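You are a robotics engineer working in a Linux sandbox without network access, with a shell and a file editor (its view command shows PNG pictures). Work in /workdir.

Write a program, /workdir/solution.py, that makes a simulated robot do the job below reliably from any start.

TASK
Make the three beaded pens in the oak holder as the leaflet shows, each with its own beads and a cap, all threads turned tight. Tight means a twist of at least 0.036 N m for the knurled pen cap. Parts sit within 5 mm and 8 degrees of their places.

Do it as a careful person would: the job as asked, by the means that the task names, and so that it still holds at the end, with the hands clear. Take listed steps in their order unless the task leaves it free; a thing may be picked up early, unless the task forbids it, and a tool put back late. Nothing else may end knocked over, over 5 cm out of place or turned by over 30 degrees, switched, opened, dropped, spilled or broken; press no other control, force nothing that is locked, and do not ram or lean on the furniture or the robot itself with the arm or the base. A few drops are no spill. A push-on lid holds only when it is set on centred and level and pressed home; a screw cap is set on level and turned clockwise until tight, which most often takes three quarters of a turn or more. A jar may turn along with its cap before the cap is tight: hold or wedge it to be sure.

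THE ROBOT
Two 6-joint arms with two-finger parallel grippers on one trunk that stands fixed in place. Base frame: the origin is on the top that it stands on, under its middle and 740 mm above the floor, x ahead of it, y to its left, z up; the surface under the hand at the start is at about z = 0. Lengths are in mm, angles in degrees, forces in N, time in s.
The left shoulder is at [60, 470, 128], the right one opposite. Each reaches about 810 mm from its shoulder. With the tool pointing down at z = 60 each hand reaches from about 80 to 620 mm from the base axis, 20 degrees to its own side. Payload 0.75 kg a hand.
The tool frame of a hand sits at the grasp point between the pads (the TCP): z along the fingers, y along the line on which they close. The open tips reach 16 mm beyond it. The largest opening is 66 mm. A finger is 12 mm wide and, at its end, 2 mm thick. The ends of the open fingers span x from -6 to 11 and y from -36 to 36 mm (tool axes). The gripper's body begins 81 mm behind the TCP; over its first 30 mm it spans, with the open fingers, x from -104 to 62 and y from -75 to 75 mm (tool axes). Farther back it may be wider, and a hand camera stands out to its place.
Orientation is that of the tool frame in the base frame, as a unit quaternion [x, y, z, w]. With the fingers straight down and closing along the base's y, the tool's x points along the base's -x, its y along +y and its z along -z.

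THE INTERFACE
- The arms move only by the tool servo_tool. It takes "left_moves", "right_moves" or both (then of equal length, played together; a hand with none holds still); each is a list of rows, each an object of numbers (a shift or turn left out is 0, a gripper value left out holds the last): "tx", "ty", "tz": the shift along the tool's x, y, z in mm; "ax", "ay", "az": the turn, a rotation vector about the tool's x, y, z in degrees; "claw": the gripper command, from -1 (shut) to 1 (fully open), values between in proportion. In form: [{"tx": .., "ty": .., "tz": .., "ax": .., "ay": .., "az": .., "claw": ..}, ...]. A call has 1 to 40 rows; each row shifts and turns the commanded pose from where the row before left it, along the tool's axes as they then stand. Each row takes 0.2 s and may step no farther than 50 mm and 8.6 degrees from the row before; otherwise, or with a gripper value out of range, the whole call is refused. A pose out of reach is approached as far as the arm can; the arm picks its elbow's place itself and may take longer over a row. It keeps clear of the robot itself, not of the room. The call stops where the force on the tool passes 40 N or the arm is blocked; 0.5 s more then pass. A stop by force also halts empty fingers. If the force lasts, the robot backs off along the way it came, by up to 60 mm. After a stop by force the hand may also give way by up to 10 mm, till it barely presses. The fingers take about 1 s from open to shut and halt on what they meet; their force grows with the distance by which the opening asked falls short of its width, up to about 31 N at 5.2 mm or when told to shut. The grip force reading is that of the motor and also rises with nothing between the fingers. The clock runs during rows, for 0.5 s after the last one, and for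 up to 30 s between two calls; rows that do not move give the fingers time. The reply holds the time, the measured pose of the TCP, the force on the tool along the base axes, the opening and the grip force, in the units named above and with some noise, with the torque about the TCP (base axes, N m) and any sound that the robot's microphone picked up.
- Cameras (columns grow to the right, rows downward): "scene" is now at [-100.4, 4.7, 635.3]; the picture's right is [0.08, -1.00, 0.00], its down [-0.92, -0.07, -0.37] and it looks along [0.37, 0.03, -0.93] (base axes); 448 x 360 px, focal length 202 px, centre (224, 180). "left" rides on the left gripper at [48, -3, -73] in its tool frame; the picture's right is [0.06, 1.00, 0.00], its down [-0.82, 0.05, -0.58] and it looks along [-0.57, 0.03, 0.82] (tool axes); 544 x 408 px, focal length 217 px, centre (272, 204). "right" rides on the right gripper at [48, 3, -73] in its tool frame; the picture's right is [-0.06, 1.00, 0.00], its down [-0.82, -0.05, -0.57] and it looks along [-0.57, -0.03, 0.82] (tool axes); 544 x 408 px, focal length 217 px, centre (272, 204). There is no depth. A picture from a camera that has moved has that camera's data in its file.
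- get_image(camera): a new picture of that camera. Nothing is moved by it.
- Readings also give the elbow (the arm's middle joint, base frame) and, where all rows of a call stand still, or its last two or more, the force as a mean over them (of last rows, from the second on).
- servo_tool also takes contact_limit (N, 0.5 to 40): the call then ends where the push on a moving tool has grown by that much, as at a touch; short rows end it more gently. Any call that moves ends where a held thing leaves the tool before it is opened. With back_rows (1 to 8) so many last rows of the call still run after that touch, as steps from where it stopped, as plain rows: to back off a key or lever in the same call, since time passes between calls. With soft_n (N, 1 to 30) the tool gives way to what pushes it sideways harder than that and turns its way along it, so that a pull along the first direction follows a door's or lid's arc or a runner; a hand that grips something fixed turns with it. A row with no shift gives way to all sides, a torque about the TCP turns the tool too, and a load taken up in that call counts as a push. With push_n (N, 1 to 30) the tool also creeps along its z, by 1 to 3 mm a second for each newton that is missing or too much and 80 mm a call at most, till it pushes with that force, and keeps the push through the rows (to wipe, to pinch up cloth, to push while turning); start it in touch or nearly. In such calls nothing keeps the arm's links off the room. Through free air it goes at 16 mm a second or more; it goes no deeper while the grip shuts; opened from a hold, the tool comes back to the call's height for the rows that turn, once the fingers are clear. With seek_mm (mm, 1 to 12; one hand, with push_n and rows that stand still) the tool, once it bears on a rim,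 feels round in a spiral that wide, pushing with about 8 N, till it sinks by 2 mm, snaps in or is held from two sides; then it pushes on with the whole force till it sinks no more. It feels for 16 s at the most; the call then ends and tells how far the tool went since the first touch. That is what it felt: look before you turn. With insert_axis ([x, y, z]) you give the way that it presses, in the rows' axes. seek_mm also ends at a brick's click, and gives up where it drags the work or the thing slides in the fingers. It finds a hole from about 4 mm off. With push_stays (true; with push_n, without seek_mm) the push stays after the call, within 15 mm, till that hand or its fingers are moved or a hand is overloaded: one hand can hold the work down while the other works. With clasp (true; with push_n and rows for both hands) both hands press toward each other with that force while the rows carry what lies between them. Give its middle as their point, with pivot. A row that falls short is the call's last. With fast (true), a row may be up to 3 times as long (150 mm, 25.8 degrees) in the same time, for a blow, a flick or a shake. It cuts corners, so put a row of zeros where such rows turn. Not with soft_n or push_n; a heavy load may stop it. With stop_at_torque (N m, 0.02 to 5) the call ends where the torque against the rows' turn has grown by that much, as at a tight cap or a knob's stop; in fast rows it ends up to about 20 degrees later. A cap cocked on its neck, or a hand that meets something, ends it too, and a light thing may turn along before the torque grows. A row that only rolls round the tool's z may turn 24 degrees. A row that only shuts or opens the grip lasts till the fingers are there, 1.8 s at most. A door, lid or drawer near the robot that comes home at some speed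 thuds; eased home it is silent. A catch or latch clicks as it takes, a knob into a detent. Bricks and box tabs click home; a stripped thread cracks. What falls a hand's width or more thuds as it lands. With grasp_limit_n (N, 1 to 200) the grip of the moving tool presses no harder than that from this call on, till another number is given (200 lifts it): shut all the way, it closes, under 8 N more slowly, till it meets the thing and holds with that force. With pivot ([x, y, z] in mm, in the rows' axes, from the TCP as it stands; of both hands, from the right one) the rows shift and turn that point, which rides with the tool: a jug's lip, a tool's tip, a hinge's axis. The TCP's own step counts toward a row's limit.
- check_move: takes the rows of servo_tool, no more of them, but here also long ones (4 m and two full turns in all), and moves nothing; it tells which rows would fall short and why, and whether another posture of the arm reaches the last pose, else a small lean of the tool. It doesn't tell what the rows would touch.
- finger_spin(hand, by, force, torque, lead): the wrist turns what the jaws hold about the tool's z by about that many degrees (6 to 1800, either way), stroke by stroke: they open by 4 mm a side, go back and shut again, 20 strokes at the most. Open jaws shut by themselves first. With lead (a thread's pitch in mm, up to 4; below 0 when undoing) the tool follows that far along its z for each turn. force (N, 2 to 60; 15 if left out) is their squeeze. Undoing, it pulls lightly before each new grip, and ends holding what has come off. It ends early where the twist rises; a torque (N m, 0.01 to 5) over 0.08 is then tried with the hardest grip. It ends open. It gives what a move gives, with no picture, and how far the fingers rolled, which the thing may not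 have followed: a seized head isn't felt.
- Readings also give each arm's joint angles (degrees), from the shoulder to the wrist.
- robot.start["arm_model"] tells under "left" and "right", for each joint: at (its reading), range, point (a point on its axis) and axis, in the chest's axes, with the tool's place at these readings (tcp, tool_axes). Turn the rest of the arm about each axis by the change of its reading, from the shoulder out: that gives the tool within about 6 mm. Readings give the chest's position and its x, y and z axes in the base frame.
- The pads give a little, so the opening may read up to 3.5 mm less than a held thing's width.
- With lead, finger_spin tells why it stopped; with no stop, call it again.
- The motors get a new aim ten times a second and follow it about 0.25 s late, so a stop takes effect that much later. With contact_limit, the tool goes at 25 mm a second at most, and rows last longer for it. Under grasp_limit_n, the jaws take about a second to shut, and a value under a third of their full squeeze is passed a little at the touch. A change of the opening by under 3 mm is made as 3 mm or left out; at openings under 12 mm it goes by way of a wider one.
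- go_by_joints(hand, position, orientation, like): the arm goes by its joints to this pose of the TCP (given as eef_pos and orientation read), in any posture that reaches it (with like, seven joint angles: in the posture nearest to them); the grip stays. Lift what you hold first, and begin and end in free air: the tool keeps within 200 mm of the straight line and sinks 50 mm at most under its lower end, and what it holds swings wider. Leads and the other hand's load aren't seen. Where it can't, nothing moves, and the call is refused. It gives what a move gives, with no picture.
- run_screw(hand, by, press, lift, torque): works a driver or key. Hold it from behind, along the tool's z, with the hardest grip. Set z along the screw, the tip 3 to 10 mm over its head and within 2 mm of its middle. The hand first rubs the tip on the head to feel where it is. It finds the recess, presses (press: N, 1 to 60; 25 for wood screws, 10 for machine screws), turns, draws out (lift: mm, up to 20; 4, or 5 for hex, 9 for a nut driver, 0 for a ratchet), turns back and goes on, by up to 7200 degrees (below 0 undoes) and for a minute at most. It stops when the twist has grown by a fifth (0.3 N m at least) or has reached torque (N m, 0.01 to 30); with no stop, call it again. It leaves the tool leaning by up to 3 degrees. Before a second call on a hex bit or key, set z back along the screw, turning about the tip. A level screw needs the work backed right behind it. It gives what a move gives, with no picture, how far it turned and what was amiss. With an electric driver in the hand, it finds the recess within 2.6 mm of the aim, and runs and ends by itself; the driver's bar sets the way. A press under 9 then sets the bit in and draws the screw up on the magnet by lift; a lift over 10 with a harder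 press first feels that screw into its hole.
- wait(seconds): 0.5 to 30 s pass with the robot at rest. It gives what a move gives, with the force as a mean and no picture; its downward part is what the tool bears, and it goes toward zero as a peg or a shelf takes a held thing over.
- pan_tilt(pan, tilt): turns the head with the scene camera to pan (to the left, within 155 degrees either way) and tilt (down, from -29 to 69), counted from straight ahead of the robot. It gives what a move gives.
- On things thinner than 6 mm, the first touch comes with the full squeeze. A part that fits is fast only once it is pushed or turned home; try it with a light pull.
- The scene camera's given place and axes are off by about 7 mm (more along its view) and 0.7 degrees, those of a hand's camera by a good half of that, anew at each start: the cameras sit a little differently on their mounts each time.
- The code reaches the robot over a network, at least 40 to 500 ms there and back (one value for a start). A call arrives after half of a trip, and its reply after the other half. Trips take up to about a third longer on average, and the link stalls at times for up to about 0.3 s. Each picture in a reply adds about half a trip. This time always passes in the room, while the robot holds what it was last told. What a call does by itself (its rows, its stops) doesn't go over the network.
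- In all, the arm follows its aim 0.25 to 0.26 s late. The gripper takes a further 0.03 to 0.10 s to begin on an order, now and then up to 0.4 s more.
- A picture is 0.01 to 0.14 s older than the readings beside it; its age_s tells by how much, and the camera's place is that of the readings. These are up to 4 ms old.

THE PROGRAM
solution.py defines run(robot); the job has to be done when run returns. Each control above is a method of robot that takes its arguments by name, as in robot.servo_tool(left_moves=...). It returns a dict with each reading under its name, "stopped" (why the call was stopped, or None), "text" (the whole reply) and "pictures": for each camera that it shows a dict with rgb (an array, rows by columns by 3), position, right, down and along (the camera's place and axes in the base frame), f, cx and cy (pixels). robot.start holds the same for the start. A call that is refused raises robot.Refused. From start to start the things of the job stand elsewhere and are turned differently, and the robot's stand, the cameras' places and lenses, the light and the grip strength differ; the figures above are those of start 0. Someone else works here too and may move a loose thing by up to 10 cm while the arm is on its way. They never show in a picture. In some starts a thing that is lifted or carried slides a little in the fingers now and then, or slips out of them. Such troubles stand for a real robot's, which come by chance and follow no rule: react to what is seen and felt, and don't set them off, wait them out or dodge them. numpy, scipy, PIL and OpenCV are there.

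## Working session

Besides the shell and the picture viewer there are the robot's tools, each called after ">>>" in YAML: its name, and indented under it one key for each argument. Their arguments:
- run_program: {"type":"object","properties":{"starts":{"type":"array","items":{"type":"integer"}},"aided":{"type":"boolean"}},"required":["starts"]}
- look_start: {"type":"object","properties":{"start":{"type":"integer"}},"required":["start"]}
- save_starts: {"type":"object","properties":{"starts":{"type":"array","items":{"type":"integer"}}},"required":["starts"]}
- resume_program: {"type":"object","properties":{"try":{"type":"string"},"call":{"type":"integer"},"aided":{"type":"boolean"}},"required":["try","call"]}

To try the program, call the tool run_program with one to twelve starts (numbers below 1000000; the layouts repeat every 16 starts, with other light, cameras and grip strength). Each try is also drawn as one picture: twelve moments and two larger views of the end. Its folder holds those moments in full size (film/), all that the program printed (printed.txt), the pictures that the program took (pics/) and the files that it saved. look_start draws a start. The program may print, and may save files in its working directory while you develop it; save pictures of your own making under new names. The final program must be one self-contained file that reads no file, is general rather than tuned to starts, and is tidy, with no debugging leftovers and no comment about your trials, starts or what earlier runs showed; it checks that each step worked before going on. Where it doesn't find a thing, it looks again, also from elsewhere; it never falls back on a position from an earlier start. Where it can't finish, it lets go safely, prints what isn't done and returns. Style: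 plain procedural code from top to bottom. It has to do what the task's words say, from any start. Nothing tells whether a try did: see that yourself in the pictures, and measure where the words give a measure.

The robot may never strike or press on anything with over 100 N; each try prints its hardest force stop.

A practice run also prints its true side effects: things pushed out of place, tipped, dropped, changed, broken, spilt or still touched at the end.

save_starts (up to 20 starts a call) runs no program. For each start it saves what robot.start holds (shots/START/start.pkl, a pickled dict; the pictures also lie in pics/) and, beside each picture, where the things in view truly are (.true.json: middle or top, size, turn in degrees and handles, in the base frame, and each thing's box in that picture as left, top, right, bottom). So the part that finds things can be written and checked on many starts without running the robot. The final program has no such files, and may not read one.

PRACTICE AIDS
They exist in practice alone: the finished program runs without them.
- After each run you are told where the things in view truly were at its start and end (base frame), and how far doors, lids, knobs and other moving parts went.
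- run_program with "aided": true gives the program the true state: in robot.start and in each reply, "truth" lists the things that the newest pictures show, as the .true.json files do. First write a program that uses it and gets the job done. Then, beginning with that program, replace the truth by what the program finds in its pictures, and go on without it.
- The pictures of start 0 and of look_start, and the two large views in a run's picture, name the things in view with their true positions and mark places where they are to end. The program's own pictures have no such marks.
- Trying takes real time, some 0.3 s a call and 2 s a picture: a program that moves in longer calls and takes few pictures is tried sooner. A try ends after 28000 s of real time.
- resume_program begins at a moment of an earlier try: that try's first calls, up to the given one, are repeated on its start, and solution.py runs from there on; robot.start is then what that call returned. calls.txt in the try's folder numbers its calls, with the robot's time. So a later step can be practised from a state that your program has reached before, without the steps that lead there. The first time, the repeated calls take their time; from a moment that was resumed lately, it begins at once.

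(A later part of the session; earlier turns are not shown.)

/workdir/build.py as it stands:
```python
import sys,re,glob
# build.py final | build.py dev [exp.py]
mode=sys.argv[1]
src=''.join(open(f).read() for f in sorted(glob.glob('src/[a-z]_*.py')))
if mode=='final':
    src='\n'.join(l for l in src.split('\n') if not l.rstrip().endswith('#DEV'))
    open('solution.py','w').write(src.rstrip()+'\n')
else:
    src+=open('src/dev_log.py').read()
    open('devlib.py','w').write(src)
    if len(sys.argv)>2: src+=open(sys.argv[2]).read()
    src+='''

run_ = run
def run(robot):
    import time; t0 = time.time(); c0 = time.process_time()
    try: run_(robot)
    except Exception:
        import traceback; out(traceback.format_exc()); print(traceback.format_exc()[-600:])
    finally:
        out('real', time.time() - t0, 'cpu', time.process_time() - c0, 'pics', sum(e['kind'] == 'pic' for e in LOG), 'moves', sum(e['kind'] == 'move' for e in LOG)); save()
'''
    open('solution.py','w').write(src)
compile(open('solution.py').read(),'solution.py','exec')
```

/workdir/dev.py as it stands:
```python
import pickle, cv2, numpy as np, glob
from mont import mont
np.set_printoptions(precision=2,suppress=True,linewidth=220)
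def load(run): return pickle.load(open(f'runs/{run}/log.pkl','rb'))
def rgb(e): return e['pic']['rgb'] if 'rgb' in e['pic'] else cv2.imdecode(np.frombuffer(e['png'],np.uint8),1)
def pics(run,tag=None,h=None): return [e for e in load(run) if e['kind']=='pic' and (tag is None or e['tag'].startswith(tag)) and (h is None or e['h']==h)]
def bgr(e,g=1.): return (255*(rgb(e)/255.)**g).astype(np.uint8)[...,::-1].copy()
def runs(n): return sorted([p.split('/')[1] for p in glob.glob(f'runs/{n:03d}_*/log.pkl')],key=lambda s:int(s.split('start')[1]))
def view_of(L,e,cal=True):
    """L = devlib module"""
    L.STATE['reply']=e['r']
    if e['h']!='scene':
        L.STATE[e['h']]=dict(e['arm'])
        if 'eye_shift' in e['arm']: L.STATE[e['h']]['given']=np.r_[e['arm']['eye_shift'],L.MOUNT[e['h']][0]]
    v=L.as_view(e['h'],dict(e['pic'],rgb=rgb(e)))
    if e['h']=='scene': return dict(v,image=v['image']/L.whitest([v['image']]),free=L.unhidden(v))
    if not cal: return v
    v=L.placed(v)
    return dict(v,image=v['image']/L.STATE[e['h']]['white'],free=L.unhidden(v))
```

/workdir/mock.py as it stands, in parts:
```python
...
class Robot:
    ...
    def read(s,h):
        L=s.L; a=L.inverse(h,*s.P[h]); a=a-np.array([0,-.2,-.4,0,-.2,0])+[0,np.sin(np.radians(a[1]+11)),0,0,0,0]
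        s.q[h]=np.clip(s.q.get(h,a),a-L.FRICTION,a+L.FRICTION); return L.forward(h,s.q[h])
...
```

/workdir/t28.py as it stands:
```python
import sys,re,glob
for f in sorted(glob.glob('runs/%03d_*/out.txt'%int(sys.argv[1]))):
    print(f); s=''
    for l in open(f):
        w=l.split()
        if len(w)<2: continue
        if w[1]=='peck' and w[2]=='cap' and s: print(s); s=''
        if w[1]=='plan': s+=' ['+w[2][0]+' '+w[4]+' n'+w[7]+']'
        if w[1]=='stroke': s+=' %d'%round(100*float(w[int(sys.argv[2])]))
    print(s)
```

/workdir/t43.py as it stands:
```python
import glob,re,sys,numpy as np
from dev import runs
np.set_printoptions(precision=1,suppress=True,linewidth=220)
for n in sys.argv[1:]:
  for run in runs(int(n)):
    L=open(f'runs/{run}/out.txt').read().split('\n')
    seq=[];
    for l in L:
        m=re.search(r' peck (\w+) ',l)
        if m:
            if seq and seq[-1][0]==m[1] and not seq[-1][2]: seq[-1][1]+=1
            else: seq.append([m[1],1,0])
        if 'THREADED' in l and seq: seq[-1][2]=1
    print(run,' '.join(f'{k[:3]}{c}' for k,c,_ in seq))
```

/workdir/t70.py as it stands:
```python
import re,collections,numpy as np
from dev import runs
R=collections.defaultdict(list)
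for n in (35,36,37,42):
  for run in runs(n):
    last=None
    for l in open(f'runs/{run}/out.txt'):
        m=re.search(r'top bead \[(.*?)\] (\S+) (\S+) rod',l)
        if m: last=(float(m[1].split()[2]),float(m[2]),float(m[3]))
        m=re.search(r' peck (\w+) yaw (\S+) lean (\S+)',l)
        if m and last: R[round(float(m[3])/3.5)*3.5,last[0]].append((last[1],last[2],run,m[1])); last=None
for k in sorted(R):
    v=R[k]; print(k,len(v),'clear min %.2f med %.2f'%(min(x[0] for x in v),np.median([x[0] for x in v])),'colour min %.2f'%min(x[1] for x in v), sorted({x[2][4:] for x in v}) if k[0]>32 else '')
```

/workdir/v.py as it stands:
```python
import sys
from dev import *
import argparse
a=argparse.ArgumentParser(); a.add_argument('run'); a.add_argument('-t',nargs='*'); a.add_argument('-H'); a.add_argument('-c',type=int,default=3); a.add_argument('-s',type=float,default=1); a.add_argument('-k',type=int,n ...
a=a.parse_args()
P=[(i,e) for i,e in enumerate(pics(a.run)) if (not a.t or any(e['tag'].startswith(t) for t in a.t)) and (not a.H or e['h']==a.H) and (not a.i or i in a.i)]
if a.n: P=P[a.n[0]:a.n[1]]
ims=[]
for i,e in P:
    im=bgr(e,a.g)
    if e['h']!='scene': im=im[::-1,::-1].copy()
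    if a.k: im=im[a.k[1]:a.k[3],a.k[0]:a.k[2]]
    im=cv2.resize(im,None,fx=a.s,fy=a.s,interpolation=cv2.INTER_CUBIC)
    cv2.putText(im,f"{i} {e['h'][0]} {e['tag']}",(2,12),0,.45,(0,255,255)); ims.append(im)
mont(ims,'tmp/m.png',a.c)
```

```bash
cd /workdir; python t43.py 43; python t28.py 43 -1 | cut -c1-160; python t70.py >/dev/null; grep -n "examine orange" runs/043_start105/out.txt | cut -c1-200; grep -n "TROUBLE" runs/043_start105/out.txt | cut -c1-150
```

```text
043_start26 pur1 yel1 gre1 whi1 red1 pin1 ora1 bla1 blu1 cap3
043_start96 pur1 yel1 gre1 whi1 red1 pin1 ora1 bla1 blu1 cap3
043_start98 pur1 yel1 gre1 whi1 red1 pin1 ora1 bla1 blu1 cap3
043_start100 pur1 yel1 gre1 whi1 red1 pin1 ora1 bla1 blu1 cap3
043_start102 pur1 yel1 gre1 whi1 red1 pin1 ora1 bla1 blu1 cap3
043_start103 pur1 yel1 gre1 whi1 red1 pin1 ora1 bla1 blu1 cap3
043_start105 pur1 yel1 gre1 whi1 red1 pin1 ora7 ora1 bla1 blu1 cap3
043_start106 pur1 yel1 gre1 whi1 red1 pin1 ora1 bla1 blu1 cap3
043_start107 pur1 yel1 gre2 whi2 red1 pin1 ora1 bla1 blu1 cap3
043_start109 pur1 yel1 gre1 whi1 red1 pin1 ora1 bla1 blu1 cap3
043_start110 pur1 yel1 gre1 whi1 red1 pin1 ora1 bla1 blu1 cap3
043_start111 pur1 yel1 gre1 whi1 red1 pin1 ora1 bla1 blu1 cap3
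runs/043_start100/out.txt
 [r -22.0 n10] 17 17 16 16 15 16 18 16 16 15 19 22 24 23 26
 [r -22.0 n11] 17 16 15 18 16 15 11 16 14 15 22 24 24
 [l 0.0 n11] 11 11 11 8 12 9 8 5 10 13 21 24 27
runs/043_start102/out.txt
 [r 8.0 n11] 17 14 12 11 14 14 14 13 14 14 19 15 22 21
 [r -8.0 n11] 18 19 15 16 11 13 11 17 13 14 25 24 19
 [l 0.0 n11] 12 8 13 7 10 7 16 9 13 11 22 14 16
runs/043_start103/out.txt
 [r 0.0 n11] 12 9 11 10 12 11 8 10 11 7 12 23 19
 [r 0.0 n11] 11 10 11 13 10 11 15 15 11 16 18 20 17
 [r 0.0 n11] 12 7 11 8 8 7 7 7 9 12 17 19 17
runs/043_start105/out.txt
 [r 0.0 n11] 8 8 5 10 9 11 9 8 6 14 21 24 24
 [r 0.0 n11] 7 7 10 12 11 10 11 8 14 12 18 23 23
 [r 0.0 n11] 8 11 11 10 10 8 9 6 10 11 21 10 15 22 10 24
runs/043_start106/out.txt
 [l 0.0 n11] 13 15 13 17 16 10 15 12 13 14 29 27 27
 [l 0.0 n11] 15 17 14 14 11 10 12 15 13 13 22 32 34
 [l 0.0 n11] 15 11 15 16 17 14 16 15 13 11 16 31 25
runs/043_start107/out.txt
 [l 0.0 n11] 14 11 12 9 9 10 12 11 11 12 21 24 26
 [l 0.0 n11] 10 10 10 13 8 12 9 12 14 11 17 23 28
 [l 0.0 n11] 12 12 11 9 11 11 15 11 8 15 23 25 27
runs/043_start109/out.txt
 [l 8.0 n11] 12 14 11 15 15 8 11 10 9 13 22 30 29
 [l 0.0 n11] 15 13 10 16 11 17 14 13 11 13 18 30 24
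 [l -15.0 n10] 16 15 19 17 15 21 15 16 14 24 18 21 34 28 21
runs/043_start110/out.txt
 [l 0.0 n11] 15 15 14 17 14 16 10 14 13 9 23 30 28
 [l 0.0 n11] 16 11 15 12 13 15 18 14 13 12 20 25 25
 [r 0.0 n11] 12 7 12 10 7 12 10 15 11 13 17 23 12
runs/043_start111/out.txt
 [l 0.0 n11] 9 13 17 11 13 15 15 14 13 13 16 21 18 21
 [l -8.0 n11] 14 17 13 17 10 14 10 14 15 13 18 22 20 21
 [l -22.0 n8] 15 15 14 14 18 17 15 16 17 18 13 14 14 18 11 16 22 18 18 16 25 24
runs/043_start26/out.txt
 [l 0.0 n11] 15 15 14 13 14 12 11 16 19 11 19 15 21 25
 [l 0.0 n11] 12 14 13 15 15 14 17 11 10 14 23 21 19
 [r 0.0 n11] 12 10 7 7 9 7 9 7 9 12 13 20 18
runs/043_start96/out.txt
 [r 0.0 n11] 8 8 7 13 9 5 8 10 9 6 18 24 27
 [l 0.0 n11] 12 4 12 10 11 8 6 7 8 12 13 20 20
 [r 0.0 n11] 12 10 8 9 13 8 10 9 13 8 21 23 15
runs/043_start98/out.txt
 [r 0.0 n11] 14 11 15 11 9 12 8 10 14 13 23 17 20
 [r 0.0 n11] 6 8 13 10 6 8 10 9 10 11 15 [r 0.0 n11] 19 20
 [l 0.0 n11] 15 12 13 15 15 15 15 13 13 12 22 15 24
189: 783.0 examine orange [ 178.7 -449.7    7.2] clear 1.06 colour 1.0 [0.05 0.07 1.  ] 0.64 [0. 0. 1.] ('err', array([-0.19,  1.02, -0.8 ]), 180)
194: 793.2 examine orange [ 178.7 -449.8    7. ] clear 1.05 colour 1.0 [0.05 0.07 1.  ] 0.66 [0. 0. 1.] ('err', array([-0.19,  0.92, -1.  ]), 180)
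201: 817.4 examine orange [ 424.5 -293.    16. ] clear 1.14 colour 1.0 [0. 0. 1.] 0.7 [0. 0. 1.] ('err', array([ 0.3 , -0.27,  0.  ]), 180)
295:1135.4 examine orange [ 425.75 -293.7    16.6 ] clear 1.09 colour 1.0 [-0.21  0.84  0.5 ] -0.01 [0.81 0.58 0.  ] ('err', array([ 0.56,  0.04, -0.4 ]), 90)
303:1178.6 examine orange [ 286.  -260.3   15.2] clear 1.11 colour 1.0 [-0.7  -0.06  0.71] -0.03 [0.94 0.34 0.  ] ('err', array([ 0.55,  0.29, -1.8 ]), 90)
310:1223.9 examine orange [ 283.8 -260.5   16.6] clear 1.14 colour 1.0 [0. 0. 1.] 0.74 [0. 0. 1.] ('err', array([0.35, 1.08, 0.6 ]), 180)
99: 455.6 TROUBLE in put_on no green part was found
193: 788.4 TROUBLE in take_upright the right arm was stopped: out of reach
267:1011.4 TROUBLE in put_on the orange part does not go onto the rod
```

```bash
cd /workdir && sed -n 201,222p runs/043_start105/out.txt | cut -c1-200; grep -nE "peck orange|truth|roll|in hand" runs/043_start105/out.txt | sed -n 19,45p | cut -c1-170;  python v.py 043_start105 -t "peck orange" -n 0 4 -c 4 -s 2 -k 192 150 352 310
```

```text
 817.4 examine orange [ 424.5 -293.    16. ] clear 1.14 colour 1.0 [0. 0. 1.] 0.7 [0. 0. 1.] ('err', array([ 0.3 , -0.27,  0.  ]), 180)
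 817.4    on right board 0.0
 819.5 hover [-0.1 -0.2  0. ] 1.14 1.0 grip [  0.  303.6  29. ]
 834.6 arrive 8 [ 0.02 -0.51 -0.75]
 836.1 grip faceted 15.6 height -0.78
 847.6    rod terms [0.71 0.76 0.  ]
 847.6 top bead [  1.    0.7 114. ] 1.18 1.0 rod [  1.4   0.7 141.1] 1.47 ('err', array([ 1.45,  1.3 , 67.1 ]), 0)
 847.6    in hand 3.3 1.07
 859.4 arrive 6 [-0.37 -0.17  0.38]
 860.6    dip 8 5.37 [ 1.19  0.71 -5.37]
 862.0    dip 12 5.4 [ 2.36  1.26 -5.4 ]
 862.0 peck orange yaw 20.87 lean 28.9 centre 150.71
 862.0      truth [('pink pen blank', [230.0, -112.0, 74.0], 176.0, 1)] ('err', array([-0.26,  0.36, -0.29]), 90)
 869.0    rod terms [0.81 0.81 0.  ]
 869.0 top bead [  1.3   0.7 114. ] 1.18 1.0 rod [  1.3  -0.1 142.2] 1.62 ('err', array([ 1.35,  0.5 , 68.2 ]), 0)
 869.0    in hand 3.3 1.06
 880.6 arrive 6 [ 0.17 -0.6  -0.16]
 881.8    dip 8 6.46 [ 1.53  0.22 -6.46]
 883.1    dip 12 6.81 [ 2.97  2.11 -6.81]
 884.3    dip 16 6.51 [ 2.91  3.43 -6.51]
 884.3 peck orange yaw 21.03 lean 28.9 centre 150.71
 884.3      truth [('pink pen blank', [230.0, -111.0, 74.0], 176.0, 2)] ('err', array([ 0.19, -0.27, -0.29]), 90)
221: 884.3 peck orange yaw 21.03 lean 28.9 centre 150.71
222: 884.3      truth [('pink pen blank', [230.0, -111.0, 74.0], 176.0, 2)] ('err', array([ 0.19, -0.27, -0.29]), 90)
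225: 891.6    in hand 3.3 1.07
230: 903.2 peck orange yaw 21.02 lean 28.9 centre 150.41
231: 903.2      truth [('pink pen blank', [231.0, -111.0, 74.0], 176.0, 3)] ('err', array([ 0.15,  0.25, -0.59]), 89)
234: 910.5    in hand 3.5 1.04
238: 930.5 peck orange yaw 20.83 lean 28.9 centre 150.81
239: 930.5      truth [('pink pen blank', [230.0, -111.0, 74.0], 176.0, 1)] ('err', array([-0.14, -0.31, -0.19]), 89)
242: 938.0    in hand 3.3 1.08
247: 955.6 peck orange yaw 20.99 lean 28.9 centre 150.41
248: 955.6      truth [('pink pen blank', [231.0, -110.0, 74.0], 176.0, 3)] ('err', array([-0.02,  0.29, -0.59]), 89)
251: 962.9    in hand 3.5 1.03
256: 976.3 peck orange yaw 20.98 lean 28.9 centre 150.41
257: 976.3      truth [('pink pen blank', [230.0, -111.0, 74.0], 177.0, 2)] ('err', array([-0.49,  0.49, -0.59]), 89)
260: 983.6    in hand 3.5 1.04
265:1010.1 peck orange yaw 20.98 lean 28.9 centre 150.51
266:1010.1      truth [('pink pen blank', [231.0, -110.0, 74.0], 177.0, 3)] ('err', array([ 0.07,  0.29, -0.49]), 89)
317:1249.6    in hand -0.1 2.02
322:1270.9 peck orange yaw 21.34 lean 28.51 centre 138.38
323:1270.9      truth [('pink pen blank', [229.0, -112.0, 74.0], 177.0, 1)] ('err', array([0.66, 1.1 , 1.38]), 177)
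333:1325.5    in hand 0.4 2.04
334:1325.5    roll 1.23 0.0
340:1343.0      truth [('teal pen blank', [283.0, -86.0, 74.0], -73.0, 0)] ('err', array([1.38, 0.11, 1.73]), 1)
356:1427.0    in hand 0.5 1.73
362:1440.7      truth [('purple pen blank', [336.0, -58.0, 74.0], -93.0, 2)] ('err', array([ 1.79, -0.03,  1.61]), 178)
373:1488.4    in hand 0.0 1.94
379:1513.1      truth [('pink pen blank', [230.0, -112.0, 74.0], 176.0, 1)] ('err', array([1.01, 0.31, 0.7 ]), 1)
```

View /workdir/tmp/m.png

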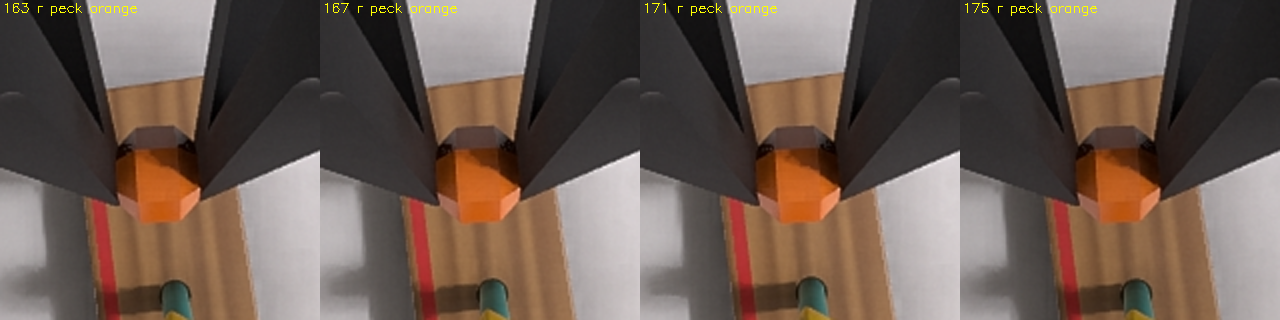

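```bash
cd /workdir && python build.py final && cp solution.py tmp/final_044.py && rm -rf tmp/src_044 && cp -r src tmp/src_044 && grep -nE "\bout\(|tag\(|log_|DEV|truth|open\(|pickle" solution.py; awk 'length>130' solution.py | wc -l; python -m pyflakes solution.py 2>&1 | head; python -c "import ast;ast.parse(open('solution.py').read())"; diff tmp/final_new.py solution.py
```

```text
0
python3.13: No module named pyflakes
1353c1353,1354
<     return [spot_at(lean, 24, 42 * level(way)[1], eye[0] + 42 * level(way)[0]) for way in (-55, 0, 55)]
---
>     ahead = max(eye[0], -eye[0] / 2)  # from behind the fingers, the camera has to look farther out to see the beads too
>     return [spot_at(lean, 24, 42 * level(way)[1], ahead + 42 * level(way)[0]) for way in (-55, 0, 55)]
```

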